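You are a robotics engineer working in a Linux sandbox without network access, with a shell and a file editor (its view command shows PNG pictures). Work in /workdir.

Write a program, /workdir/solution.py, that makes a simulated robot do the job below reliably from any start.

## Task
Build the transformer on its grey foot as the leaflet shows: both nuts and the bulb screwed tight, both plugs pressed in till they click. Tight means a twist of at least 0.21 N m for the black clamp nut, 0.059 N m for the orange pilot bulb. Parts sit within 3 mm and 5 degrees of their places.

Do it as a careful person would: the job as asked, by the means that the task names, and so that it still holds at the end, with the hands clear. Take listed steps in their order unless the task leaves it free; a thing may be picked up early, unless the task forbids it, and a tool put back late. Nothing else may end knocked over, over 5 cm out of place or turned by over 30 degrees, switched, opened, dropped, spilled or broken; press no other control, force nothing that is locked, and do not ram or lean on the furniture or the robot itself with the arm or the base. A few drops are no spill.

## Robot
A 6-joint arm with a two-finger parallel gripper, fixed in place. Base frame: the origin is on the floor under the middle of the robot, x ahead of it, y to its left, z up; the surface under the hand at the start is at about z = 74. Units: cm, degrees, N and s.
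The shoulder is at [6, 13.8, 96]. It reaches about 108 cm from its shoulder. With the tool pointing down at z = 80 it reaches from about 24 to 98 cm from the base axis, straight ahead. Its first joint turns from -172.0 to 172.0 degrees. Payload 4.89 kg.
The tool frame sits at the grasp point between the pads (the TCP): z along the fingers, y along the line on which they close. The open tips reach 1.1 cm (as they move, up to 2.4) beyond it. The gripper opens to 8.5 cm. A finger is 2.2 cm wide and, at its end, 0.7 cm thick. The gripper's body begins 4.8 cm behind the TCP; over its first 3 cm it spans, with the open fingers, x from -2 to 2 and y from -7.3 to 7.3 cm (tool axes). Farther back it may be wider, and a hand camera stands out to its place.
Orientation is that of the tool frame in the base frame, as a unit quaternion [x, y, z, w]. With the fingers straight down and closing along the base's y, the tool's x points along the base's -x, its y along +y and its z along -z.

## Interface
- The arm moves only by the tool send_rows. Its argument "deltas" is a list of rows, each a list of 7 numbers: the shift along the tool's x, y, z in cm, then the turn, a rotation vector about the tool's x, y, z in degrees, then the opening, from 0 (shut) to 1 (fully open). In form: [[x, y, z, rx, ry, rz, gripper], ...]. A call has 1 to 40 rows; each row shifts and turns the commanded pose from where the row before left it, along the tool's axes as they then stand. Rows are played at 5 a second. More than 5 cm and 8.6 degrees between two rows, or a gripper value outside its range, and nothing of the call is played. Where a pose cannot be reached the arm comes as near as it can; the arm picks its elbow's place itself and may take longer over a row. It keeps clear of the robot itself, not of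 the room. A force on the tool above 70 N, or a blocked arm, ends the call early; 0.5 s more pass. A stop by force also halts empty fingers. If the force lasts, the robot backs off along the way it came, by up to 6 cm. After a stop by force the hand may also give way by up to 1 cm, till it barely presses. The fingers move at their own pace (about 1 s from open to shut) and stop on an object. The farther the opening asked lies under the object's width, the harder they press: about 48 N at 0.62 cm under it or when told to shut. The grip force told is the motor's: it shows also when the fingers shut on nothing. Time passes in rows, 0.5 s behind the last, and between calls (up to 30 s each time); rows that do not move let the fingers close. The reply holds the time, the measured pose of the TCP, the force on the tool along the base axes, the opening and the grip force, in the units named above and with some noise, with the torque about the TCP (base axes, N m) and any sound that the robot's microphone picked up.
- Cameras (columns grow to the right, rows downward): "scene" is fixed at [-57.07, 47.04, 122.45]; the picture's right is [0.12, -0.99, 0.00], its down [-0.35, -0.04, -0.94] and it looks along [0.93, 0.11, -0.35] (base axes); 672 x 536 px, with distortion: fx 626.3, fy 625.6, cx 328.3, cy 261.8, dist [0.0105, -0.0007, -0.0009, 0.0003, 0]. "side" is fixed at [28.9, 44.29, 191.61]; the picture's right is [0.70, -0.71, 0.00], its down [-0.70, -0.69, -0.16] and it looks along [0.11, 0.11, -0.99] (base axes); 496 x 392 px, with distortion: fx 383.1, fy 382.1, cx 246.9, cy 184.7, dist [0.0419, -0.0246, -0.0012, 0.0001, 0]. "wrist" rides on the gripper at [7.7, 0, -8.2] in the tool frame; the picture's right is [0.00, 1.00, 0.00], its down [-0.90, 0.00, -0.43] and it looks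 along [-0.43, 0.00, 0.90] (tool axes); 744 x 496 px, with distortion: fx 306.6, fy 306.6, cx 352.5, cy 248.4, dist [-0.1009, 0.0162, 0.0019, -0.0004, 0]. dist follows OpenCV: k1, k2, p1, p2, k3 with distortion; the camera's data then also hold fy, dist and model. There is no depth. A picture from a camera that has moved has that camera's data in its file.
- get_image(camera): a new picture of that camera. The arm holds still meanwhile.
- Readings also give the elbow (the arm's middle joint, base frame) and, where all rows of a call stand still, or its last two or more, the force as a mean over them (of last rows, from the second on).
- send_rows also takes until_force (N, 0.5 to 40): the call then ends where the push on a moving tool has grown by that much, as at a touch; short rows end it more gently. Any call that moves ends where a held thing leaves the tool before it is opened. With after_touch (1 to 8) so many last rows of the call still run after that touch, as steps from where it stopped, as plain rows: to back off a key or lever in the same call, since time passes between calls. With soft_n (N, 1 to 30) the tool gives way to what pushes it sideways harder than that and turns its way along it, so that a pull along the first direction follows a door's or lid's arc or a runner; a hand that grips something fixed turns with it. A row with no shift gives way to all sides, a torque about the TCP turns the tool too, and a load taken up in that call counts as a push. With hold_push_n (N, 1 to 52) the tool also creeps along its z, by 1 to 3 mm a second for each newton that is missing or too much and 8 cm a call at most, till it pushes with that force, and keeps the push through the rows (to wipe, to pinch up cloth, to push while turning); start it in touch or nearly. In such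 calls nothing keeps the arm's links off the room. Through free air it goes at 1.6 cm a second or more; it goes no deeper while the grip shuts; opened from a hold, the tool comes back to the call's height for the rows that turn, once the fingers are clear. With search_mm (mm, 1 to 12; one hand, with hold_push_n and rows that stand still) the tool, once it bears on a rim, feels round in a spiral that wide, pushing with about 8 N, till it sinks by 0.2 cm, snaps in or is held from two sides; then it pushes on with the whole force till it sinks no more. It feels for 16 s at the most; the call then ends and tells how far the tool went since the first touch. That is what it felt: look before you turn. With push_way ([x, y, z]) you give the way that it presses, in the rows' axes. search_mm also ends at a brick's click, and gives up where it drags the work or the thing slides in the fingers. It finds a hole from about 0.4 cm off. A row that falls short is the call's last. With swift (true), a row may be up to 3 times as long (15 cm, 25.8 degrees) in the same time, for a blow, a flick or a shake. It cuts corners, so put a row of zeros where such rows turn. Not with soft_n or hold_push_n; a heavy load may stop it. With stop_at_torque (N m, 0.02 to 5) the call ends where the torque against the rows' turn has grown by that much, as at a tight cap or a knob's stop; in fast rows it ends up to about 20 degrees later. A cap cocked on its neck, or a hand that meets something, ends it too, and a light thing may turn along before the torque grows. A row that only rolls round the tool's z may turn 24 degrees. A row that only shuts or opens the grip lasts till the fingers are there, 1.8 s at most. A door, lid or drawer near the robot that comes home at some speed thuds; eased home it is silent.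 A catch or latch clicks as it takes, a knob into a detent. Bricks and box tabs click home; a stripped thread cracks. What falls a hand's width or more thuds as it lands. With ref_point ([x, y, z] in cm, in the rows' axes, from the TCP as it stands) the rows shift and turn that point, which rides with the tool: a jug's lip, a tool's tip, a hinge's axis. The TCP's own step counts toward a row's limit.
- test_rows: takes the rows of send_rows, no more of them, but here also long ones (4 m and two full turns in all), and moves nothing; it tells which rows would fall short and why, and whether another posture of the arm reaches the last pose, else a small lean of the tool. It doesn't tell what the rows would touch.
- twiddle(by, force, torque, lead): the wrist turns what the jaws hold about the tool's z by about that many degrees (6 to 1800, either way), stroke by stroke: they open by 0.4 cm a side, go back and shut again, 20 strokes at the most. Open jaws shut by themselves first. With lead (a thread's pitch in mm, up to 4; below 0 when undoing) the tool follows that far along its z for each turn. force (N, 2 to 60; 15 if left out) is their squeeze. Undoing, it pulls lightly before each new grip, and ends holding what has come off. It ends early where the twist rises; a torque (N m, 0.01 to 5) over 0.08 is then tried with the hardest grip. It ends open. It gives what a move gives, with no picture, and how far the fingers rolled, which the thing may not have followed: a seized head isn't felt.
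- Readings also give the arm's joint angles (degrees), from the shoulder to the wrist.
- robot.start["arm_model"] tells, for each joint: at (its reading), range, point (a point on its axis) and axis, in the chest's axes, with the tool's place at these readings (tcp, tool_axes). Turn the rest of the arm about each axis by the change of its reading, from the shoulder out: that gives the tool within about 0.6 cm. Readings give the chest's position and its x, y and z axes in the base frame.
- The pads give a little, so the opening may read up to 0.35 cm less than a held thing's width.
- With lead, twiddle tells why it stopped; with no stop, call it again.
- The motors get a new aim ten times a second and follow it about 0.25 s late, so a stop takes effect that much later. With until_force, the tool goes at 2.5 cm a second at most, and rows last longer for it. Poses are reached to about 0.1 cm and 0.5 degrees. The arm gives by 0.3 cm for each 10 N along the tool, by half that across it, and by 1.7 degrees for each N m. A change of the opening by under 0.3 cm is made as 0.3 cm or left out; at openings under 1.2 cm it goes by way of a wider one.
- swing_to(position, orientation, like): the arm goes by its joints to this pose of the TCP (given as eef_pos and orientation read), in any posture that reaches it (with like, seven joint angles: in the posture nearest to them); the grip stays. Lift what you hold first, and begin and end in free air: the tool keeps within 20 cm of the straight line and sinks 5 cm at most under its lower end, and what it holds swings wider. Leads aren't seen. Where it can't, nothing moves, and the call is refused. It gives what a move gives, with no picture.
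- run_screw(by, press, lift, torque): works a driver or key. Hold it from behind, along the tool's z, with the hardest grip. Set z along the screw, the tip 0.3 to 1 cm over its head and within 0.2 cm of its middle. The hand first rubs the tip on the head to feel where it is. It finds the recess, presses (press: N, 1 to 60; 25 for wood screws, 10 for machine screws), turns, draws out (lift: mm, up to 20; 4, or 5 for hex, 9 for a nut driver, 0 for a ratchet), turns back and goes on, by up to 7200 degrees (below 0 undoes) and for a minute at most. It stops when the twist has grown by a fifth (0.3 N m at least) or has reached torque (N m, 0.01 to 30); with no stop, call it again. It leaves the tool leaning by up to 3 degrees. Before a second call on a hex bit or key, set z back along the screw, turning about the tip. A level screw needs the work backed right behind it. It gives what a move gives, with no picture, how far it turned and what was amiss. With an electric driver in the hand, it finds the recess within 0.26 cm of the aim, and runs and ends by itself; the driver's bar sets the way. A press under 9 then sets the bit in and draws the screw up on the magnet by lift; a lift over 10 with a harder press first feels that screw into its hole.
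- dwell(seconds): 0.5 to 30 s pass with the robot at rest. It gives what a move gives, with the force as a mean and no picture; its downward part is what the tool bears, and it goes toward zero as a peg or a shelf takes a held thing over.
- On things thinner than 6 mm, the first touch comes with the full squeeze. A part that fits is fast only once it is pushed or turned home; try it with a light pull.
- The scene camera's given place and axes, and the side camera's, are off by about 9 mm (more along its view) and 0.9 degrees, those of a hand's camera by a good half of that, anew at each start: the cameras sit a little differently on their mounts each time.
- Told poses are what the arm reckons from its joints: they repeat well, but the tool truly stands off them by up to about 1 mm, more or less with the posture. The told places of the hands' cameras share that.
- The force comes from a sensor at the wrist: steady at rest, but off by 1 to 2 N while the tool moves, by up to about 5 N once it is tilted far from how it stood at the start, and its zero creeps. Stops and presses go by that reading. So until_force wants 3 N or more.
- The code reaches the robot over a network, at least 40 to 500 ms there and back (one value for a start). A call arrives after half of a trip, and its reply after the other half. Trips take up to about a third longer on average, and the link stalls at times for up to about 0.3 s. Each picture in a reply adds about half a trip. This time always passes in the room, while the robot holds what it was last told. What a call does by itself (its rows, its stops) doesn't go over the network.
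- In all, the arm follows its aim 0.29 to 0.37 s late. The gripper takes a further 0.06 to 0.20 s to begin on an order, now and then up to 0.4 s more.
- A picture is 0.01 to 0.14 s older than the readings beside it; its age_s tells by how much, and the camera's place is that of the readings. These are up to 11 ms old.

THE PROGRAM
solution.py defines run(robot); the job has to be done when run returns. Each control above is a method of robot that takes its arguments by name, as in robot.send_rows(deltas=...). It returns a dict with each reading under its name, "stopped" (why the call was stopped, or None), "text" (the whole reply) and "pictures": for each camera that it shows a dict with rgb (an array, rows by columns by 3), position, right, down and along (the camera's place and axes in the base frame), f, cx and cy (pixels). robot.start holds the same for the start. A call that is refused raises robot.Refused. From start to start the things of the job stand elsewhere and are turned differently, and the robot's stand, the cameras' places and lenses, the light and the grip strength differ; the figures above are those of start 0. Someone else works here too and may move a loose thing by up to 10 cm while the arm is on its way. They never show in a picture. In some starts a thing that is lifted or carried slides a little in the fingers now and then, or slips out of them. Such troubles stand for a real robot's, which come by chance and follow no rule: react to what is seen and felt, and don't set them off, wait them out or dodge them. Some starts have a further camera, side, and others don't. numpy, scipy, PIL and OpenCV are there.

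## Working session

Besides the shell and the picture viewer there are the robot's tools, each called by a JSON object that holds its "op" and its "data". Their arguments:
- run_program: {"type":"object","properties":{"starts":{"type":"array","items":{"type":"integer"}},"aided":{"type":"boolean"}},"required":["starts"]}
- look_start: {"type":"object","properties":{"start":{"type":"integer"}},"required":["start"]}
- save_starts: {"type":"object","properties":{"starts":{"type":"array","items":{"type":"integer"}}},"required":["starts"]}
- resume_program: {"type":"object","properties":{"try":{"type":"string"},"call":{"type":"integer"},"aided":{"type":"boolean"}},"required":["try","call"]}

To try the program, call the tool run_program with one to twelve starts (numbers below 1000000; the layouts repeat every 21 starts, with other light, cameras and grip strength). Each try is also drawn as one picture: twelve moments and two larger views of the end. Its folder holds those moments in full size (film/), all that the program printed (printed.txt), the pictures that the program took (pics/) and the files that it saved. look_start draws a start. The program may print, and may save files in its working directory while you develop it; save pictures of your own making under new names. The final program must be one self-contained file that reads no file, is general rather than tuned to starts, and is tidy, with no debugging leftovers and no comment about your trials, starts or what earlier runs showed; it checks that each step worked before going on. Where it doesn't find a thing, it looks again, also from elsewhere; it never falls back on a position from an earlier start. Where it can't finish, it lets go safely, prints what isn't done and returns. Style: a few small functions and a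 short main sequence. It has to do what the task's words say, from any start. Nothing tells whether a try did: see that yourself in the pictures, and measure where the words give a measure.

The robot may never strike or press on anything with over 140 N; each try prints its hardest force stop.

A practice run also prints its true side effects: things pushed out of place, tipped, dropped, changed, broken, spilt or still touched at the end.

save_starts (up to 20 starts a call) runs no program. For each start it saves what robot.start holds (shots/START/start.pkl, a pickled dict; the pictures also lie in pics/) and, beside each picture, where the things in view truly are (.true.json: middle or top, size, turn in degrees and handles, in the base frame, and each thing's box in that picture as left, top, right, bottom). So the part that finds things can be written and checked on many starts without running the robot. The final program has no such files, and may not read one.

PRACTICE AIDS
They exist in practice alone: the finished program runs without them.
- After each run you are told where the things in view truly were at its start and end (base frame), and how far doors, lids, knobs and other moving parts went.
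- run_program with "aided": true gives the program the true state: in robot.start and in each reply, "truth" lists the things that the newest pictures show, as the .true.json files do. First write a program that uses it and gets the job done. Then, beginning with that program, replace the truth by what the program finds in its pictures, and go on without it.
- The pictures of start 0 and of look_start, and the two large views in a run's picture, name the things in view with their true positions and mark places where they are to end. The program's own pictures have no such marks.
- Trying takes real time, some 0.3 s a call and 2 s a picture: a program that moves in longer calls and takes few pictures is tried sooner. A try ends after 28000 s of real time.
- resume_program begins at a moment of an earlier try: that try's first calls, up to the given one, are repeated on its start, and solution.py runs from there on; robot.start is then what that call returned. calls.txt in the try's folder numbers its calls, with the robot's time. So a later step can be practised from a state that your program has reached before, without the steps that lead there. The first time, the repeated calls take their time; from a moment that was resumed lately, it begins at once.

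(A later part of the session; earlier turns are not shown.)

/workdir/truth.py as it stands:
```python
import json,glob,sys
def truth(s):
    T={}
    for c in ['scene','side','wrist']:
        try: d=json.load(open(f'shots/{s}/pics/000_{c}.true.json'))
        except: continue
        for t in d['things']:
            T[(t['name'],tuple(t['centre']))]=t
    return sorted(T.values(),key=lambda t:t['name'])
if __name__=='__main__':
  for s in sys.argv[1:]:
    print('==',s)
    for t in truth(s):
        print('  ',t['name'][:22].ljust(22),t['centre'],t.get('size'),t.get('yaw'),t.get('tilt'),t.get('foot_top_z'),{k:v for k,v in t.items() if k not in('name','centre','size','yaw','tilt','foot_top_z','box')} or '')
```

```bash
cd /workdir; ls -R runs/003_start0; cut -c1-900 runs/003_start0/printed.txt | grep -v "^\[{" | head -40; cat runs/003_start0/calls.txt | cut -c1-200
```

```text
runs/003_start0:
calls.txt
film
film.png
log.pkl
pics
printed.txt
solution.py

runs/003_start0/film:
00_0s.png
01_0s.png
02_5s.png
03_5s.png
04_5s.png
05_11s.png
06_11s.png
07_17s.png
08_17s.png
09_17s.png
10_18s.png
11_18s.png

runs/003_start0/pics:
000_scene.json
000_scene.png
000_side.json
000_side.png
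000_wrist.json
000_wrist.png
004_wrist.json
004_wrist.png
006_wrist.json
006_wrist.png
008_wrist.json
008_wrist.png
011_wrist.json
011_wrist.png
013_wrist.json
013_wrist.png
015_wrist.json
015_wrist.png
018_wrist.json
018_wrist.png
/workdir/runs/003_start0 ['.link', 'solution.py', 'printed.txt', 'pics'] True 2
['Refused', 'start']
go 1.4140732288360596 ['stopped', 'text', 'clock', 'eef_pos', 'orientation', 'ft_force', 'torque', 'gripper_width', 'grip_force', 'joint angles', 'elbow', "joints allow a turn about the tool's z of", 'chest position', 'chest axes', 'truth', 'pictures'] [] clock: 2.3
eef_pos: [45.0, 40.08, 108.0]
orientation: [-0.383, 0.924, 0.001, 0.0]
ft_force: [-1.0, -1.3, -0.5]
torque: [0.18, -0.15, -0.01]
gripper_width: 8.52
grip_force: 0.0
joint angles: [31.8, 7.5, 0.0, 91.3, 98.7, 89.9, -13.1]
elbow: [10.3, 3.5, 138.11]
joints allow a turn about the tool's z of: [180.0, -160.0]
chest position: [-0.0, -0.0, 96.01]
chest axes: [[1.0, 0.0001, 0.0], [-0.0001, 1.0, 0.0], [0.0, 0.0, 1.0]] [ 45.  40. 108.]
go 1.9971728324890137 ['stopped', 'text', 'clock', 'eef_pos', 'orientation', 'ft_force', 'torque', 'gripper_width', 'grip_force', 'joint angles', 'elbow', "joints allow a turn about the tool's z of", 'chest position', 'chest axes', 'truth', 'pictures'] [] clock: 5.3
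eef_pos: [42.76, 75.13, 99.93]
orientation: [-0.381, 0.916, 0.048, 0.118]
ft_force: [-0.1, -0.4, -0.1]
torque: [0.04, -0.03, 0.02]
gripper_width: 8.52
grip_force: 0.0
joint angles: [55.5, 42.0, 0.0, 57.9, 114.3, 92.7, 10.0]
elbow: [21.47, 23.79, 127.6]
joints allow a turn about the tool's z of: [160.0, -180.0]
chest position: [-0.0, -0.0, 96.01]
chest axes: [[1.0, 0.0001, 0.0], [-0.0001, 1.0, 0.0], [0.0, 0.0, 1.0]] [ 42.7   75.18 100.  ]
pic 1.0827224254608154 ['stopped', 'text', 'taken', 'truth', 'pictures'] taken {'position': array([ 36.11,  68.34, 105.9 ]), 'right': array([-7.086e-01,  7.056e-01,  6.000e-04]), 'down': array([0.539 , 0.5409, 0.6457]), 'along': array([ 0.4553,  0.4578, -0.7636]), 'f': 306.6, 'cx': 352.5, 'cy': 248.4, 'fy': 306.6, 'dist': array([-0.1009,  0.0162,  0.0019, -0.0004,  0.    ]), 'model': 'radial', 'age_s': 0.047}
go 1.0412592887878418 ['stopped', 'text', 'clock', 'eef_pos', 'orientation', 'ft_force', 'torque', 'gripper_width', 'grip_force', 'joint angles', 'elbow', "joints allow a turn about the tool's z of", 'chest position', 'chest axes', 'truth', 'pictures'] [] clock: 7.0
eef_pos: [45.53, 77.92, 104.03]
orientation: [-0.376, 0.917, 0.05, 0.123]
ft_force: [-1.0, 0.9, -0.6]
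torque: [-0.13, -0.18, -0.04]
gripper_width: 8.52
grip_force: 0.0
joint angles: [55.0, 47.6, 0.0, 42.2, 104.8, 92.7, 10.0]
elbow: [23.39, 26.09, 124.71]
joints allow a turn about the tool's z of: [160.0, -180.0]
chest position: [-0.0, -0.0, 96.01]
chest axes: [[1.0, 0.0, 0.0], [0.0, 1.0, 0.0], [0.0, 0.0, 1.0]] [ 45.53  78.01 104.  ]
pic 0.7427961826324463 ['stopped', 'text', 'taken', 'truth', 'pictures'] taken {'position': array([ 38.76,  71.13, 109.89]), 'right': array([-0.7025,  0.7117,  0.0019]), 'down': array([0.5392, 0.5305, 0.654 ]), 'along': array([ 0.4645,  0.4605, -0.7564]), 'f': 306.6, 'cx': 352.5, 'cy': 248.4, 'fy': 306.6, 'dist': array([-0.1009,  0.0162,  0.0019, -0.0004,  0.    ]), 'model': 'radial', 'age_s': 0.031}
1 2.3 s send_rows
2 5.3 s send_rows
3 5.6 s get_image
4 7.0 s send_rows
5 7.3 s get_image
6 9.1 s send_rows
7 9.5 s get_image
8 11.0 s send_rows
9 11.3 s get_image
10 13.1 s send_rows
11 13.4 s get_image
12 14.8 s send_rows
13 15.1 s get_image
14 17.1 s send_rows
15 17.4 s get_image
16 17.8 s test_rows
```

```bash
cd /workdir; python3 -c "
from PIL import Image
W=Image.new('RGB',(1300,1800))
for i,n in enumerate(['004','008','013']):
    W.paste(Image.open(f'runs/003_start0/pics/{n}_wrist.png').rotate(180).resize((744*7//4,496*7//4),Image.LANCZOS).crop((0,268,1300,868)),(0,i*600))
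W.save(f'v/a.png')
"
```

```text
(no output)
```

View /workdir/v/a.png

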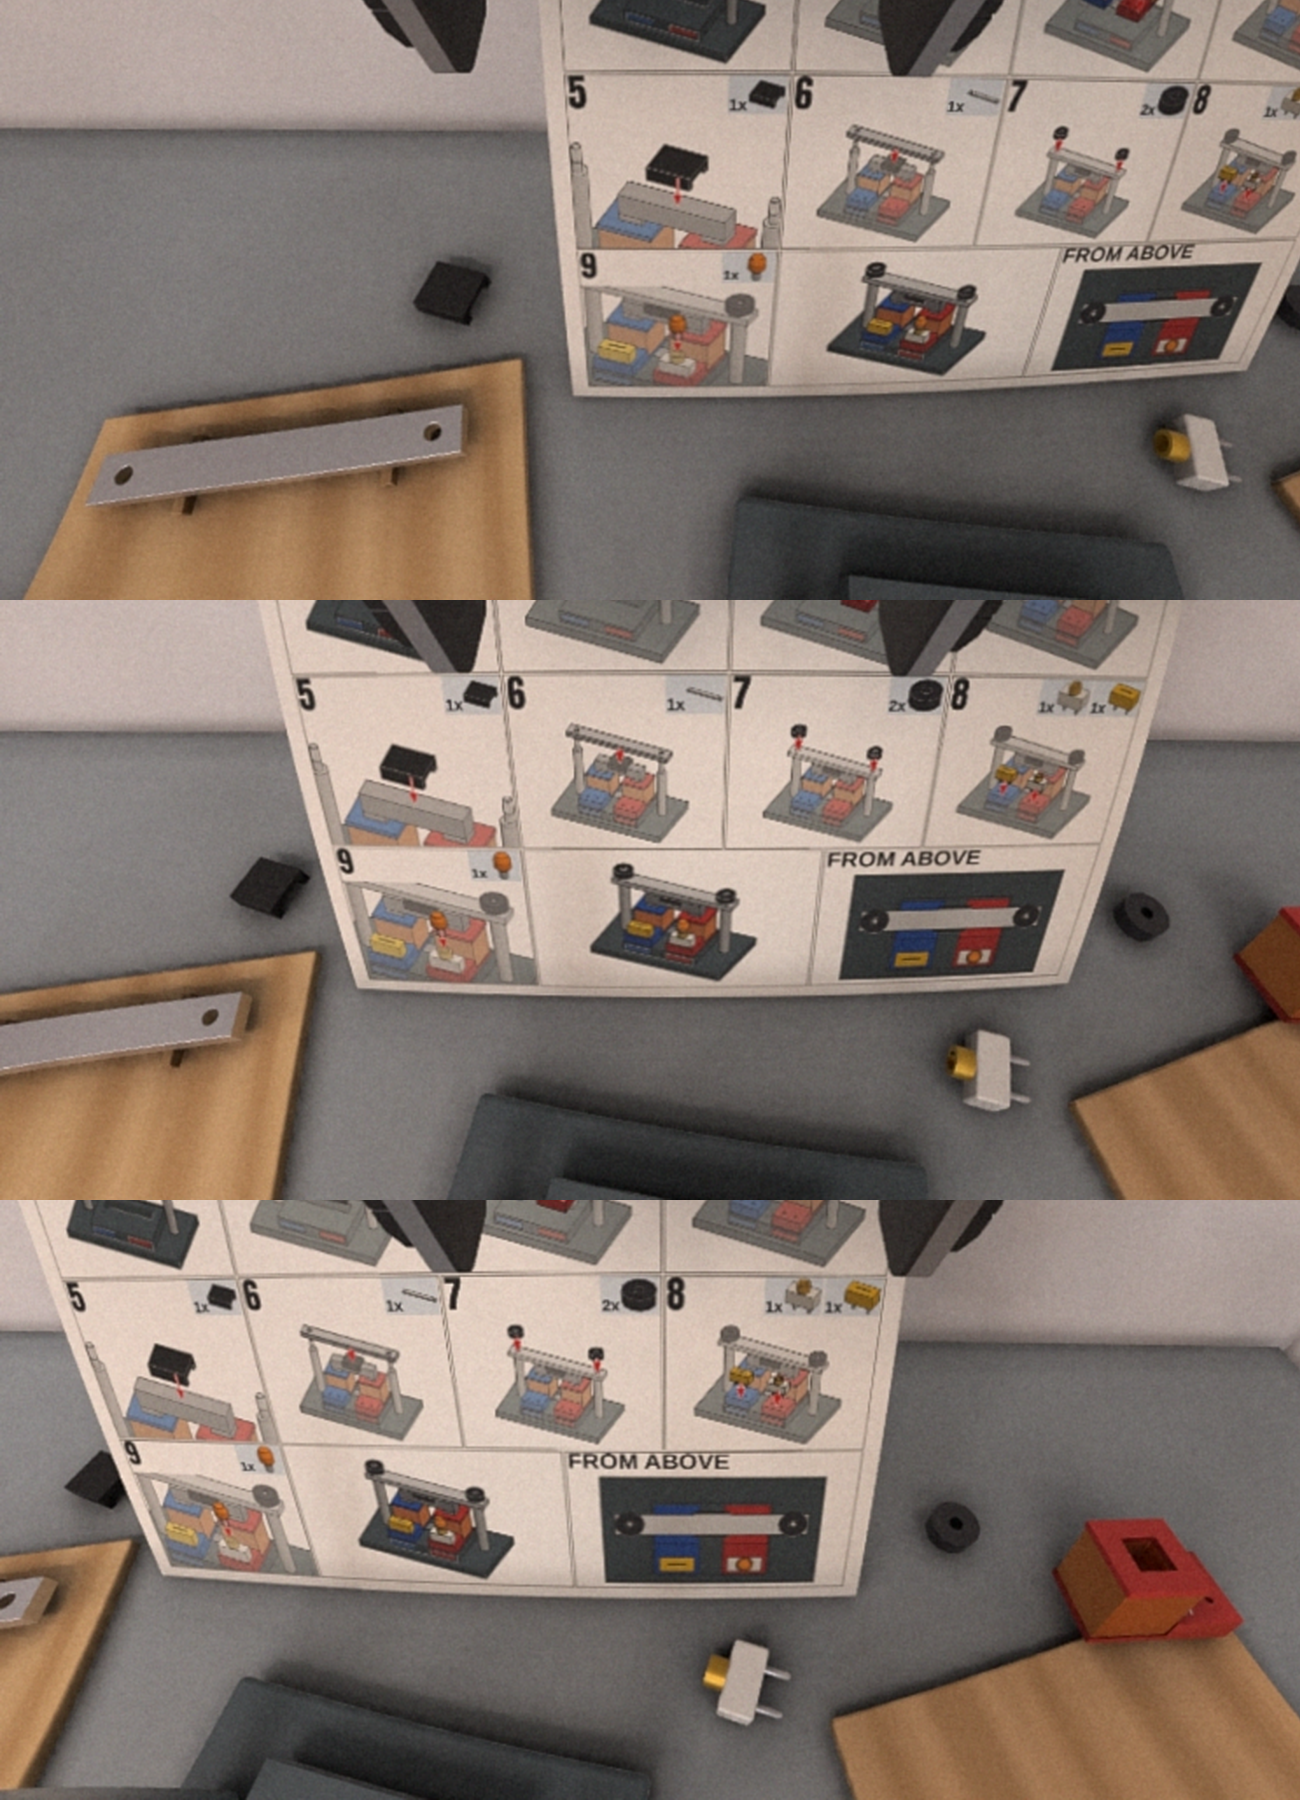

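```bash
mkdir -p /workdir/src /workdir/dev; cd /workdir
cat > src/a_geometry.py <<'E'
import itertools
from dataclasses import dataclass, field

import cv2
import numpy as np
from scipy import ndimage
from scipy.spatial import ConvexHull
from scipy.spatial.transform import Rotation

# ---------------------------------------------------------------- geometry (cm, degrees, 4 x 4 poses)

BENCH = 74.0
UP = np.array([0.0, 0.0, 1.0])


class Trouble(Exception):
    """A step did not work out."""


def unit(v):
    v = np.asarray(v, float)
    return v / np.maximum(np.linalg.norm(v, axis=-1, keepdims=True), 1e-9)


def pose(place=(0, 0, 0), axes=np.eye(3)):
    T = np.eye(4)
    T[:3, :3], T[:3, 3] = axes, place
    return T


def shift(x=0.0, y=0.0, z=0.0):
    return pose((x, y, z))


def turn(x=0.0, y=0.0, z=0.0):
    return pose(axes=cv2.Rodrigues(np.radians([x, y, z]))[0])


def inv(T):
    return np.linalg.inv(T)


def apply(T, points):
    return np.asarray(points) @ T[:3, :3].T + T[:3, 3]


def moved(T, by):
    """The pose T shifted along the base axes."""
    return pose(T[:3, 3] + by, T[:3, :3])


def turn_between(A, B):
    """Rotation vector from A to B, in A's axes."""
    return np.degrees(Rotation.from_matrix(A[:3, :3].T @ B[:3, :3]).as_rotvec())


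def gap(A, B):
    """Distance and angle between two poses."""
    return np.linalg.norm(A[:3, 3] - B[:3, 3]), np.linalg.norm(turn_between(A, B))


def blend(A, B, share):
    return moved(A @ turn(*turn_between(A, B) * share), (B[:3, 3] - A[:3, 3]) * share)


def heading(degrees):
    return np.array([np.cos(np.radians(degrees)), np.sin(np.radians(degrees)), 0.0])


def bearing(v):
    return np.degrees(np.arctan2(v[1], v[0]))


def slant(v):
    """Angle of a direction from straight up."""
    return np.degrees(np.arccos(np.clip(unit(v)[..., 2], -1, 1)))
E
cat > dev/kin.py <<'E'
import sys; sys.path.insert(0,'/workdir/src')
from a_geometry import *
SH=np.array([6.0,0,96.0]); L1,L2,D4,D5,D6=42.5,39.2,13.35,10.0,24.2
def ik(T):
    T=np.asarray(T); z=T[...,:3,2]; x=T[...,:3,0]
    W=T[...,:3,3]-D6*z-SH
    r=np.hypot(W[...,0],W[...,1])
    q1=np.arctan2(W[...,1],W[...,0])-np.arcsin(np.clip(D4/r,-1,1))
    o=np.zeros_like(q1)
    e=np.stack([np.cos(q1),np.sin(q1),o],-1); n=np.stack([-np.sin(q1),np.cos(q1),o],-1)
    u=unit(np.cross(z,n)); P=W-D5*u
    a,b=(P*e).sum(-1),P[...,2]
    c=(a*a+b*b-L1**2-L2**2)/(2*L1*L2)
    q3=np.arccos(np.clip(c,-1,1)); q2=np.arctan2(a,b)-np.arctan2(L2*np.sin(q3),L1+L2*np.cos(q3))
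    q4=q2+q3+np.arctan2(u[...,2],(u*e).sum(-1))
    q5=np.arccos((z*n).sum(-1))
    q6=np.arctan2((x*np.cross(z,-u)).sum(-1),(x*-u).sum(-1))
    return np.degrees(np.stack([q1,q2,q3,q4,q5,q6],-1)),c
if __name__=='__main__':
    import pickle
    np.set_printoptions(precision=2,suppress=True,linewidth=200)
    def tp(r): return pose(r['eef_pos'],Rotation.from_quat(r['orientation']).as_matrix())
    for s in range(8):
        r=pickle.load(open(f'/workdir/shots/{s}/start.pkl','rb')); print(ik(tp(r))[0]-np.delete(r['joint angles'],2), r['arm_model']['point'][0],r['arm_model']['range'][0])
    for l in pickle.load(open('/workdir/runs/003_start0/log.pkl','rb')):
        r=l['r']; print(ik(tp(r))[0],np.delete(r['joint angles'],2))
        p=l['pic']; C=pose(p['position'],np.array([p['right'],p['down'],p['along']]).T); print((inv(tp(r))@C)[:3].round(4).tolist())
E
python3 dev/kin.py
```

```text
[ 0.09 -0.06  0.04  0.09  0.   -0.02] [6.0, 0.0, 0.0] [-170.0, 170.0]
[ 0.06 -0.03 -0.02  0.05  0.   -0.04] [6.0, 0.0, 0.0] [-170.0, 170.0]
[0.09 0.04 0.02 0.01 0.03 0.09] [6.0, 0.0, 0.0] [-170.0, 170.0]
[-0.    0.02 -0.03 -0.01  0.   -0.  ] [6.0, 0.0, 0.0] [-170.0, 170.0]
[0.04 0.   0.01 0.01 0.   0.02] [6.0, 0.0, 0.0] [-170.0, 170.0]
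[ 0.05 -0.05  0.07  0.02  0.    0.05] [6.0, 0.0, 0.0] [-170.0, 170.0]
[ 0.03  0.06 -0.01 -0.06  0.    0.03] [6.0, 0.0, 0.0] [-170.0, 170.0]
[-0.01  0.02  0.02  0.02 -0.01  0.  ] [6.0, 0.0, 0.0] [-170.0, 170.0]
[ 55.54  42.    57.88 114.26  92.72  10.03] [ 55.5  42.   57.9 114.3  92.7  10. ]
[[-0.0012, -0.902, -0.4318, 7.6872], [1.0, -0.002, 0.0015, -0.0853], [-0.0024, -0.4318, 0.9019, -8.1772]]
[ 55.09  47.64  42.14 104.79  92.8   10.14] [ 55.   47.6  42.2 104.8  92.7  10. ]
[[0.0, -0.9019, -0.4319, 7.7075], [1.0, -0.0012, 0.0025, -0.0884], [-0.0028, -0.4318, 0.9019, -8.177]]
[ 45.57  36.6   67.26 118.79  89.83   0.38] [ 45.5  36.6  67.3 118.8  89.8   0.4]
[[-0.0011, -0.9029, -0.4297, 7.6768], [1.0001, -0.0003, -0.0018, -0.024], [0.0015, -0.4297, 0.903, -8.2356]]
[ 45.7   41.8   52.4  109.15  90.44   0.94] [ 45.7  41.8  52.5 109.3  90.4   0.8]
[[0.0001, -0.9014, -0.433, 7.7314], [1.0, 0.0003, -0.0002, 0.0042], [0.0004, -0.4329, 0.9014, -8.1829]]
[ 35.43  34.54  70.57 120.2   87.44  -9.55] [ 35.4  34.5  70.6 120.2  87.5  -9.6]
[[-0.0011, -0.9032, -0.4292, 7.7046], [1.0, -0.0005, -0.0015, -0.043], [0.0012, -0.4293, 0.9032, -8.2032]]
[ 35.88  39.74  55.91 110.05  87.53  -8.98] [ 35.8  39.7  56.  110.1  87.5  -9.1]
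[[0.0006, -0.9015, -0.4328, 7.7184], [0.9999, 0.0, 0.0013, -0.138], [-0.0012, -0.4329, 0.9015, -8.2345]]
[ 45.88  25.5   79.59 105.46  90.29   1.11] [ 45.8  25.5  79.6 105.5  90.3   1. ]
[[0.0006, -0.9037, -0.4282, 7.639], [1.0, -0.0007, 0.0027, -0.0564], [-0.0027, -0.4281, 0.9037, -8.2107]]
```

```bash
cd /workdir; cat > dev/simple.py <<'E'
import sys,pickle,time; sys.path.insert(0,'/workdir/dev')
from kin import *
np.set_printoptions(precision=2,suppress=True,linewidth=200)
def tp(r): return pose(r['eef_pos'],Rotation.from_quat(r['orientation']).as_matrix())
def down(p,yaw,pitch=0): return pose(p)@turn(z=yaw)@turn(y=180+pitch)
def okq(T):
    q,c=ik(T); return c<0.995 and abs(q[5])<170 and q[2]<160
class Simple:
    def __init__(s,robot): s.robot=robot; s.r=robot.start; s.g=1.0; s.log=[]; s.cmd=tp(s.r)
    def rows(s,poses):
        out=[]; A=s.cmd
        for B in poses:
            d,a=gap(A,B); n=int(max(d/4.5,a/8))+1; P=A
            for i in range(n):
                Q=blend(A,B,(i+1)/n); D=inv(P)@Q
                out.append([*map(float,D[:3,3]),*map(float,turn_between(P,Q)),s.g]); P=Q
            A=B
        return out
    def send(s,rows,**k):
        for i in range(0,len(rows),40):
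            s.r=s.robot.send_rows(deltas=rows[i:i+40],**k)
            if s.r['stopped']: print('STOP',s.r['stopped']); break
        return s.r
    def go(s,*poses,rest=2,**k):
        s.send(s.rows(poses)+[[0,0,0,0,0,0,s.g]]*rest,**k); s.cmd=poses[-1]
        if s.r['stopped']: s.cmd=tp(s.r)
        return s.r
    def via(s,B,z):
        A=s.cmd; ya,yb=[bearing(-T[:3,0]) for T in (A,B)]
        A2=down([*A[:2,3],max(z,A[2,3])],ya); B2=down([*B[:2,3],max(z,B[2,3])],yb)
        qa,qb=ik(A2)[0],ik(B2)[0]; dy=(qb[0]-qb[5])-(qa[0]-qa[5])
        mid=[down(A2[:3,3]*(1-t)+B2[:3,3]*t,ya+dy*t) for t in (.33,.67)]
        return s.go(moved(A,[0,0,A2[2,3]-A[2,3]]),*mid,moved(B,[0,0,B2[2,3]-B[2,3]]),B)
    def pic(s,tag,cam='wrist'):
        q=s.robot.get_image(camera=cam)
        s.log.append({'tag':tag,'cam':cam,'truth':q.get('truth'),'pic':dict(q['pictures'][cam]),'r':{k:v for k,v in s.r.items() if k not in('pictures','truth')},'cmd':s.cmd})
    def save(s): pickle.dump(s.log,open('log.pkl','wb'))
    def show(s,tag=''):
        r=s.r; print(tag,'t',r['clock'],r['eef_pos'],'err',(inv(s.cmd)@tp(r))[:3,3],turn_between(s.cmd,tp(r)),'F',r['ft_force'],'M',r['torque'],'w',r['gripper_width'],r['grip_force'],r['stopped'],{k:v for k,v in r.items() if k not in ('stopped','text','clock','eef_pos','orientation','ft_force','torque','gripper_width','grip_force','joint angles','elbow',"joints allow a turn about the tool's z of",'chest position','chest axes','truth','pictures')})
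def lookat(p,yaw,d,off,pitch=0):
    T=down([0,0,0],yaw,pitch); a=np.radians(off)
    inT=np.array([7.7,0,-8.2])+d*np.array([-np.sin(a),0,np.cos(a)])
    T[:3,3]=np.array(p)-T[:3,:3]@inT
    return T
E
cat > solution.py <<'E'
import sys; sys.path.insert(0,'/workdir/dev')
from simple import *
def run(robot):
    s=Simple(robot)
    for i in range(3): s.go(s.cmd); s.show('zero')
    def round_(tag,p,d,zmin,yaws,kinds):
        for yaw in yaws:
            for off,pitch in kinds:
                T=lookat(p,yaw,d,off,pitch)
                while T[2,3]<zmin: d2=d+1; d=d2; T=lookat(p,yaw,d,off,pitch)
                if not okq(T): print('skip',tag,yaw); continue
                s.via(T,93); s.pic(tag)
    round_('bar',[4.3,71.1,76.2],19,80,[90,200,-20],[(15,0)])
    round_('yoke',[15.8,55.4,76],15,80,[90,180],[(25,0)])
    round_('saddle',[17.2,69.1,75.2],14,79,[90,180,0],[(25,0)])
    round_('core',[29.6,42.4,78],19,86,[36,126,216,-54],[(25,-15)])
    round_('foot',[40.1,60.5,79],23,92,[90,180,0,135,45],[(15,0),(25,-15)])
    round_('yellow',[45.3,45.9,75],13,78,[100,10,-80],[(25,0)])
    round_('red',[54.3,32.2,77],16,83,[61,151,-29,-119],[(10,0),(25,-20)])
    round_('bulb',[56.8,55,75],13,78,[63,-27],[(12,0)])
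    round_('white',[70.4,50.3,76],13,79,[8,98,188,-82],[(12,0),(25,-20)])
    round_('nut',[68.8,58.7,76],13,79,[8,98],[(12,0),(25,-20)])
    round_('blocks',[78,42,76],20,83,[8,98],[(12,0)])
    s.via(down([20,40,100],90),100)
    for g in (1,.8,.6,.4,.2,0):
        s.g=g; s.go(s.cmd,rest=8); s.show('grip'); s.pic('grip')
    for g,yaw in ((1,90),(1,0),(.25,0),(.25,90)):
        s.g=g; s.via(down([-2,36,98],yaw+32),98); s.go(s.cmd,rest=6); s.pic('hand','scene')
    s.save()
E
```

```text
(no output)
```

{"op": "run_program", "data": {"starts": [6], "aided": true}}

```text
start 6: the program ran to its end; ended at 282 s after 125 calls; force stops 0; side effects: none; picture: runs/004_start6/film.png
truly, at the start (base frame, cm): transformer foot middle [40.1, 60.5, 81.3], turned -3.0 degrees; iron core middle [29.6, 42.4, 77.9], turned -54.0 degrees; blue coil middle [-4.0, 40.0, 77.2], turned -30.0 degrees; red coil middle [54.3, 32.2, 76.6], turned -29.0 degrees; iron yoke middle [15.8, 55.4, 75.9], turned -6.0 degrees; rubber saddle middle [17.2, 69.1, 75.2], turned 80.0 degrees; clamp bar middle [4.3, 71.1, 76.2], turned 10.0 degrees; black clamp nut middle [68.8, 58.7, 75.7], turned -39.0 degrees; black clamp nut middle [94.2, 54.4, 75.7], turned 81.0 degrees; yellow link plug middle [45.3, 45.9, 74.9], turned -171.0 degrees; white bulb holder middle [70.4, 50.3, 75.8], turned 98.0 degrees; orange pilot bulb middle [56.8, 55.0, 74.9], turned 153.0 degrees; left transformer parts board middle [6.3, 59.2, 74.8], turned 10.0 degrees
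truly, at the end (base frame, cm): transformer foot middle [40.1, 60.5, 81.3], turned -3.0 degrees; iron core middle [29.6, 42.4, 77.9], turned -54.0 degrees; blue coil middle [-4.0, 40.0, 77.2], turned -30.0 degrees; red coil middle [54.3, 32.2, 76.6], turned -29.0 degrees; iron yoke middle [15.8, 55.4, 75.9], turned -6.0 degrees; rubber saddle middle [17.2, 69.1, 75.2], turned 80.0 degrees; clamp bar middle [4.3, 71.1, 76.2], turned 10.0 degrees; black clamp nut middle [68.8, 58.7, 75.7], turned -39.0 degrees; black clamp nut middle [94.2, 54.4, 75.7], turned 81.0 degrees; yellow link plug middle [45.3, 45.9, 74.9], turned -171.0 degrees; white bulb holder middle [70.4, 50.3, 75.8], turned 98.0 degrees; orange pilot bulb middle [56.8, 55.0, 74.9], turned 153.0 degrees; left transformer parts board middle [6.3, 59.2, 74.8], turned 10.0 degrees; blue t-shirt middle [-31.5, 35.7, 78.4], its own corners (two of the hem, then the upper outer ends) [[-32.7, 42.7, 74.1], [-32.3, 21.6, 74.9], [-37.7, 30.4, 74.1], [-36.6, 34.2, 74.1]], the middle of its top edge [-38.8, 28.7, 74.1], 14% lying open
zero t 1.4 [2.99, 61.87, 103.85] err [0.01 0.   0.  ] [0. 0. 0.] F [0.4, 0.2, 0.2] M [-0.03, 0.05, 0.0] w 8.52 0.0 None {'mean force': [0.03, 0.05, 0.19]}
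zero t 2.7 [2.99, 61.87, 103.85] err [0.01 0.   0.  ] [0. 0. 0.] F [-0.1, 0.0, 0.0] M [0.0, -0.02, 0.01] w 8.52 0.1 None {'mean force': [0.03, 0.06, 0.22]}
zero t 4.1 [2.99, 61.87, 103.85] err [0.01 0.   0.  ] [0. 0. 0.] F [0.1, 0.0, 0.5] M [-0.01, 0.01, 0.01] w 8.52 0.0 None {'mean force': [0.04, 0.09, 0.19]}
skip core 216
grip t 242.4 [20.1, 39.85, 100.01] err [ 0.15 -0.1  -0.01] [-0.08 -0.24 -0.16] F [0.2, -0.3, 0.4] M [0.08, 0.05, 0.02] w 8.52 0.0 None {'mean force': [0.37, -0.43, 0.01]}
grip t 245.6 [20.1, 39.85, 100.0] err [ 0.15 -0.1   0.  ] [-0.08 -0.24 -0.16] F [0.3, -0.6, 0.1] M [0.12, 0.05, 0.02] w 6.84 0.1 None {'mean force': [0.41, -0.41, 0.0]}
grip t 248.7 [20.1, 39.85, 100.0] err [ 0.15 -0.1   0.  ] [-0.08 -0.24 -0.16] F [0.5, -0.6, -0.2] M [0.12, 0.08, 0.02] w 5.12 0.1 None {'mean force': [0.41, -0.42, -0.02]}
grip t 251.9 [20.1, 39.85, 100.0] err [ 0.15 -0.1   0.  ] [-0.08 -0.24 -0.16] F [0.7, -0.6, -0.1] M [0.12, 0.11, 0.02] w 3.44 0.1 None {'mean force': [0.37, -0.4, 0.02]}
grip t 255.1 [20.1, 39.85, 100.0] err [ 0.15 -0.1   0.  ] [-0.08 -0.24 -0.16] F [0.6, -0.4, 0.3] M [0.09, 0.09, 0.02] w 1.72 0.0 None {'mean force': [0.39, -0.41, 0.0]}
grip t 258.2 [20.1, 39.85, 100.0] err [ 0.15 -0.1   0.  ] [-0.08 -0.24 -0.16] F [0.5, -0.7, 0.0] M [0.13, 0.09, 0.01] w 0.0 34.1 None {'mean force': [0.41, -0.39, 0.0]}
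```

```bash
cd /workdir; cat > dev/show.py <<'E'
import sys,pickle; sys.path.insert(0,'/workdir/dev')
from simple import *
def campose(p): return pose(p['position'],np.array([p['right'],p['down'],p['along']]).T)
def K(p): return np.array([[p['f'],0,p['cx']],[0,p['fy'],p['cy']],[0,0,1]])
def proj(p,X,C=None):
    Xc=apply(inv(campose(p) if C is None else C),np.atleast_2d(X))
    return cv2.projectPoints(Xc,np.zeros(3),np.zeros(3),K(p),np.array(p['dist'],float))[0][:,0]
def crop(im,c,h,S):
    M=np.array([[S/(2*h),0,S/2-c[0]*S/(2*h)],[0,S/(2*h),S/2-c[1]*S/(2*h)]])
    return cv2.warpAffine(im,M,(S,S),flags=cv2.INTER_CUBIC)
def sheet(ims,n,path='/workdir/v/a.png'):
    h=max(i.shape[0] for i in ims); w=max(i.shape[1] for i in ims)
    W=np.zeros((h*((len(ims)+n-1)//n),w*n,3),np.uint8)
    for k,i in enumerate(ims): W[k//n*h:k//n*h+i.shape[0],k%n*w:k%n*w+i.shape[1]]=i
    cv2.imwrite(path,W[...,::-1])
def gam(im,g=.75): return (255*(im/255.)**g).astype(np.uint8)
E
python3 - <<'E'
import sys; sys.path.insert(0,'dev')
from show import *
L=pickle.load(open('runs/004_start6/log.pkl','rb'))
for i,l in enumerate(L): print(i,l['tag'],(inv(l['cmd'])@tp(l['r']))[:3,3],turn_between(l['cmd'],tp(l['r'])),(inv(tp(l['r']))@campose(l['pic']))[:3,3]) if i%3==0 else 0
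print([(i,l['tag']) for i,l in enumerate(L)])
P={'foot':([40.1,60.5,79],190)}
sheet([gam(crop(l['pic']['rgb'],proj(l['pic'],P[l['tag']][0])[0],P[l['tag']][1],560)) for l in L if l['tag'] in P][:6],3)
E
```

```text
0 bar [0.   0.04 0.02] [-0.08  0.08  0.08] [ 7.72 -0.05 -8.2 ]
3 yoke [-0.05 -0.06 -0.01] [-0.16  0.    0.32] [ 7.73 -0.02 -8.19]
6 saddle [-0.02 -0.03  0.06] [0.11 0.   0.23] [ 7.74  0.02 -8.22]
9 core [ 0.01 -0.03  0.06] [ 0.02 -0.11 -0.15] [ 7.7  -0.01 -8.25]
12 foot [ 0.03 -0.02  0.04] [-0.1  -0.19 -0.15] [ 7.69 -0.06 -8.19]
15 foot [0.03 0.02 0.05] [-0.11 -0.11 -0.11] [ 7.67 -0.04 -8.22]
18 foot [-0.01 -0.04  0.02] [ 0.03  0.06 -0.05] [ 7.72  0.02 -8.25]
21 yellow [-0.02  0.01 -0.02] [ 0.01 -0.16 -0.14] [ 7.74  0.01 -8.22]
24 red [-0.03 -0.01  0.08] [-0.2  -0.12 -0.08] [ 7.69 -0.06 -8.23]
27 red [ 0.01 -0.08  0.07] [-0.08  0.03 -0.18] [ 7.73  0.02 -8.21]
30 red [0.01 0.01 0.04] [ 0.2   0.12 -0.18] [ 7.69  0.08 -8.19]
33 bulb [ 0.02  0.   -0.02] [-0.2   0.16 -0.29] [ 7.63 -0.03 -8.24]
36 white [-0.11 -0.04 -0.  ] [-0.    0.   -0.03] [ 7.73 -0.01 -8.23]
39 white [ 0.03 -0.09 -0.01] [ 0.2  -0.08 -0.31] [ 7.71  0.06 -8.19]
42 nut [-0.02  0.05  0.02] [ 0.01 -0.11  0.09] [ 7.64 -0.05 -8.22]
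45 nut [-0.01  0.01 -0.01] [-0.06 -0.09  0.02] [ 7.68 -0.06 -8.22]
48 grip [ 0.15 -0.1  -0.01] [-0.08 -0.24 -0.16] [ 7.71 -0.02 -8.21]
51 grip [ 0.15 -0.1   0.  ] [-0.08 -0.24 -0.16] [ 7.71 -0.02 -8.22]
54 hand [ 3.11 -7.3  -0.73] [-0.21 -0.15 11.06] [ 13.97  64.73 -21.84]
57 hand [ 3.04 -7.28 -0.73] [-0.11 -0.2  11.06] [ 14.01  64.67 -21.96]
[(0, 'bar'), (1, 'bar'), (2, 'bar'), (3, 'yoke'), (4, 'yoke'), (5, 'saddle'), (6, 'saddle'), (7, 'saddle'), (8, 'core'), (9, 'core'), (10, 'core'), (11, 'foot'), (12, 'foot'), (13, 'foot'), (14, 'foot'), (15, 'foot'), (16, 'foot'), (17, 'foot'), (18, 'foot'), (19, 'foot'), (20, 'foot'), (21, 'yellow'), (22, 'yellow'), (23, 'yellow'), (24, 'red'), (25, 'red'), (26, 'red'), (27, 'red'), (28, 'red'), (29, 'red'), (30, 'red'), (31, 'red'), (32, 'bulb'), (33, 'bulb'), (34, 'white'), (35, 'white'), (36, 'white'), (37, 'white'), (38, 'white'), (39, 'white'), (40, 'white'), (41, 'white'), (42, 'nut'), (43, 'nut'), (44, 'nut'), (45, 'nut'), (46, 'blocks'), (47, 'blocks'), (48, 'grip'), (49, 'grip'), (50, 'grip'), (51, 'grip'), (52, 'grip'), (53, 'grip'), (54, 'hand'), (55, 'hand'), (56, 'hand'), (57, 'hand')]
```

View /workdir/v/a.png

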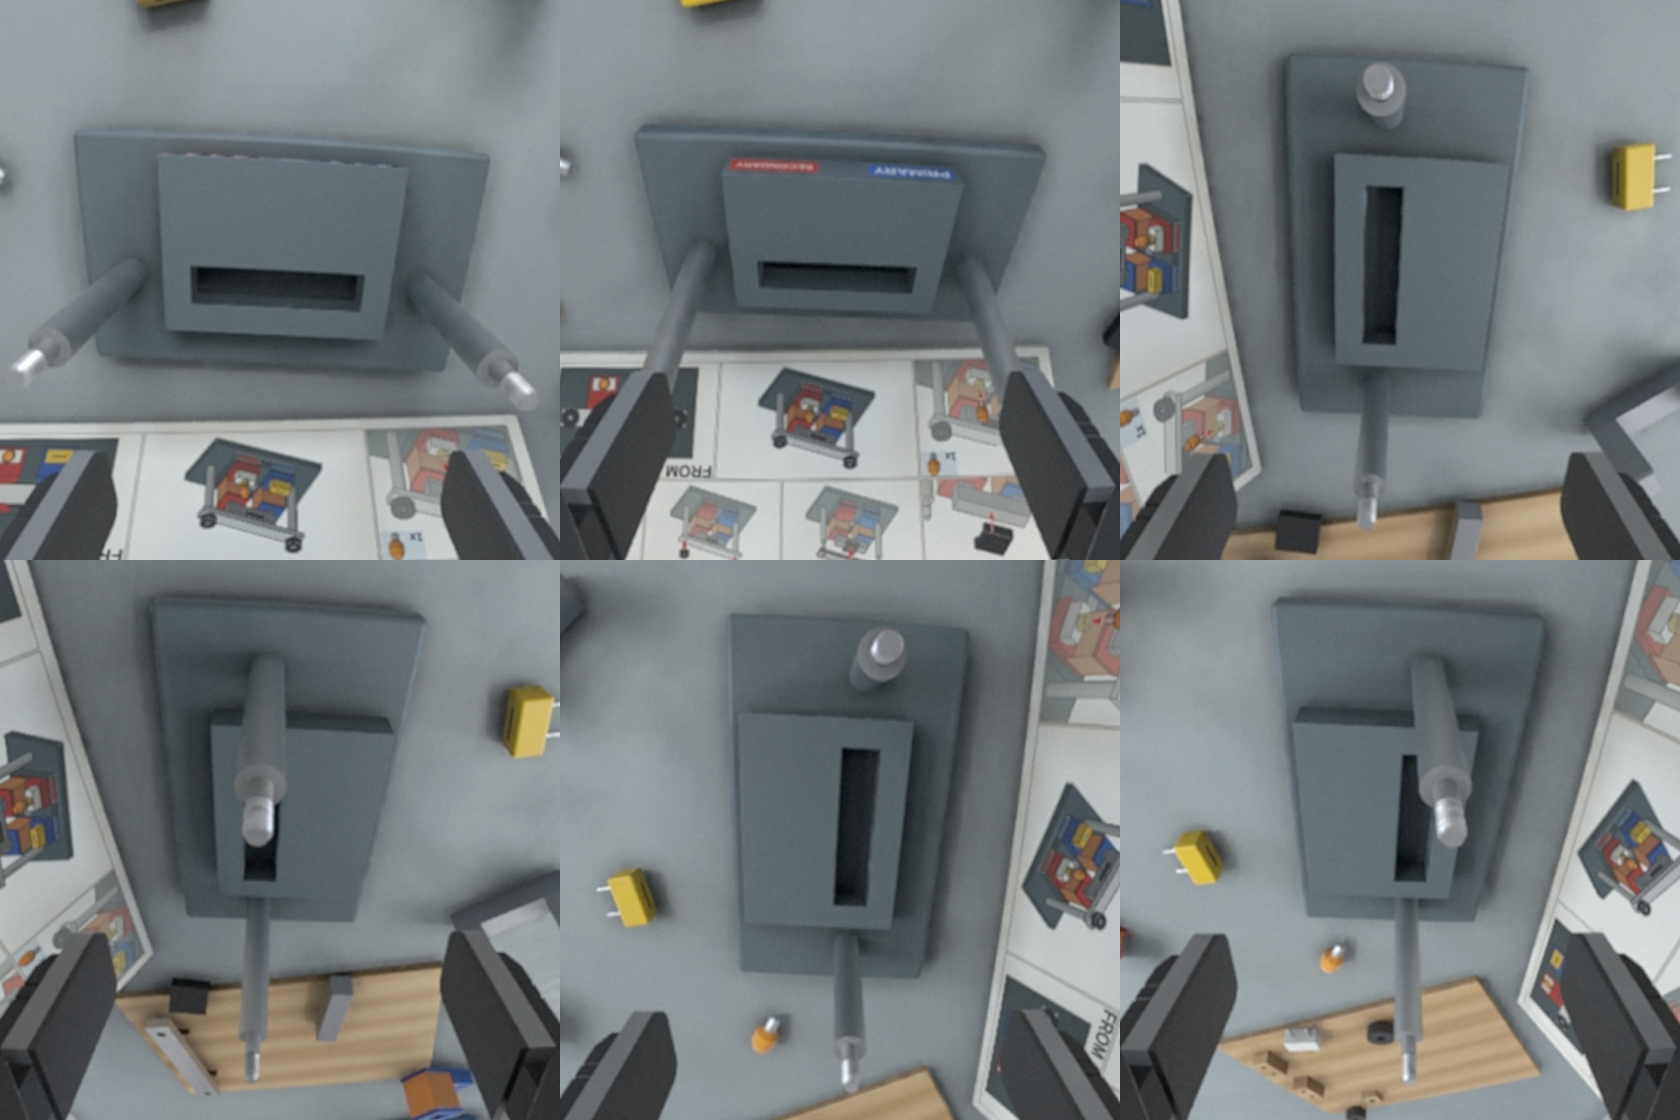

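```bash
cd /workdir; python3 - <<'E'
import sys; sys.path.insert(0,'dev')
from show import *
L=pickle.load(open('runs/004_start6/log.pkl','rb'))
for l in L[53:]: print(l['r']['text'].replace('\n','; '),'\n   ',l['cmd'][:3,3],ik(l['cmd'])[0])
P={'yellow':([45.3,45.9,74.9],60),'red':([54.3,32.2,76.6],110),'white':([70.4,50.3,75.8],65),'nut':([68.8,58.7,75.7],55),'bulb':([56.8,55,74.9],50),'saddle':([17.2,69.1,75.2],60),'core':([29.6,42.4,77.9],110)}
idx=[21,22,23,32,33,34,36,37,39,41,42,43,5,6,7,24,25,27,8,10]
sheet([gam(crop(L[i]['pic']['rgb'],proj(L[i]['pic'],P[L[i]['tag']][0])[0],P[L[i]['tag']][1],360)) for i in idx],5)
E
```

```text
clock: 258.2; eef_pos: [20.1, 39.85, 100.0]; orientation: [0.708, -0.706, -0.002, -0.001]; ft_force: [0.5, -0.7, 0.0]; mean force: [0.41, -0.39, 0.0]; torque: [0.13, 0.09, 0.01]; gripper_width: 0.0; grip_force: 34.1; joint angles: [51.9, -9.0, 0.0, 119.6, 110.7, 89.8, -38.2]; elbow: [1.3, -4.79, 138.0]; joints allow a turn about the tool's z of: [210.0, -130.0]; chest position: [0.01, -0.01, 96.0]; chest axes: [[1.0, 0.0, 0.0], [0.0, 1.0, 0.0], [0.0, 0.0, 1.0]] 
    [ 20.  40. 100.] [ 52.35  -8.75 119.37 110.62  90.   -37.65]
clock: 263.6; eef_pos: [5.84, 37.23, 98.73]; orientation: [0.824, -0.567, -0.002, 0.001]; ft_force: [1.1, -0.7, 0.8]; mean force: [1.11, -0.38, 0.86]; torque: [0.12, 0.17, 0.02]; gripper_width: 8.52; grip_force: 0.1; joint angles: [69.0, -16.4, 0.0, 127.0, 110.6, 89.8, -41.9]; elbow: [1.0, -10.88, 136.81]; joints allow a turn about the tool's z of: [210.0, -130.0]; chest position: [0.01, -0.01, 96.0]; chest axes: [[1.0, 0.0, 0.0], [0.0, 1.0, 0.0], [0.0, 0.0, 1.0]] 
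    [-2. 36. 98.] [ 81.31 -16.42 128.24 111.81  90.   -40.69]
clock: 269.9; eef_pos: [5.8, 37.27, 98.73]; orientation: [-0.182, 0.983, 0.002, 0.001]; ft_force: [-0.5, 0.0, 0.4]; mean force: [-0.63, -0.25, 0.33]; torque: [0.02, -0.05, 0.0]; gripper_width: 8.52; grip_force: 0.1; joint angles: [69.2, -16.4, 0.0, 127.1, 110.9, 90.0, 48.2]; elbow: [1.1, -10.9, 136.82]; joints allow a turn about the tool's z of: [120.0, -220.0]; chest position: [0.01, -0.01, 96.0]; chest axes: [[1.0, 0.0, 0.0], [0.0, 1.0, 0.0], [0.0, 0.0, 1.0]] 
    [-2. 36. 98.] [ 81.31 -16.42 128.24 111.81  90.    49.31]
clock: 275.4; eef_pos: [5.8, 37.27, 98.73]; orientation: [-0.182, 0.983, 0.002, 0.001]; ft_force: [-0.5, -0.1, 0.4]; mean force: [-0.56, -0.24, 0.26]; torque: [0.03, -0.06, 0.0]; gripper_width: 2.16; grip_force: 0.1; joint angles: [69.2, -16.4, 0.0, 127.1, 110.9, 90.0, 48.2]; elbow: [1.1, -10.9, 136.82]; joints allow a turn about the tool's z of: [120.0, -220.0]; chest position: [0.01, -0.01, 96.0]; chest axes: [[1.0, 0.0, 0.0], [0.0, 1.0, 0.0], [0.0, 0.0, 1.0]] 
    [-2. 36. 98.] [ 81.31 -16.42 128.24 111.81  90.    49.31]
clock: 281.8; eef_pos: [5.79, 37.28, 98.73]; orientation: [0.824, -0.567, -0.002, 0.0]; ft_force: [0.4, -0.7, -0.2]; mean force: [0.07, -0.6, -0.31]; torque: [0.16, 0.09, 0.02]; gripper_width: 2.16; grip_force: 0.1; joint angles: [69.0, -16.3, 0.0, 127.0, 110.7, 89.7, -41.8]; elbow: [1.1, -10.9, 136.82]; joints allow a turn about the tool's z of: [210.0, -130.0]; chest position: [0.01, -0.01, 96.0]; chest axes: [[1.0, 0.0, 0.0], [0.0, 1.0, 0.0], [0.0, 0.0, 1.0]] 
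    [-2. 36. 98.] [ 81.31 -16.42 128.24 111.81  90.   -40.69]
```

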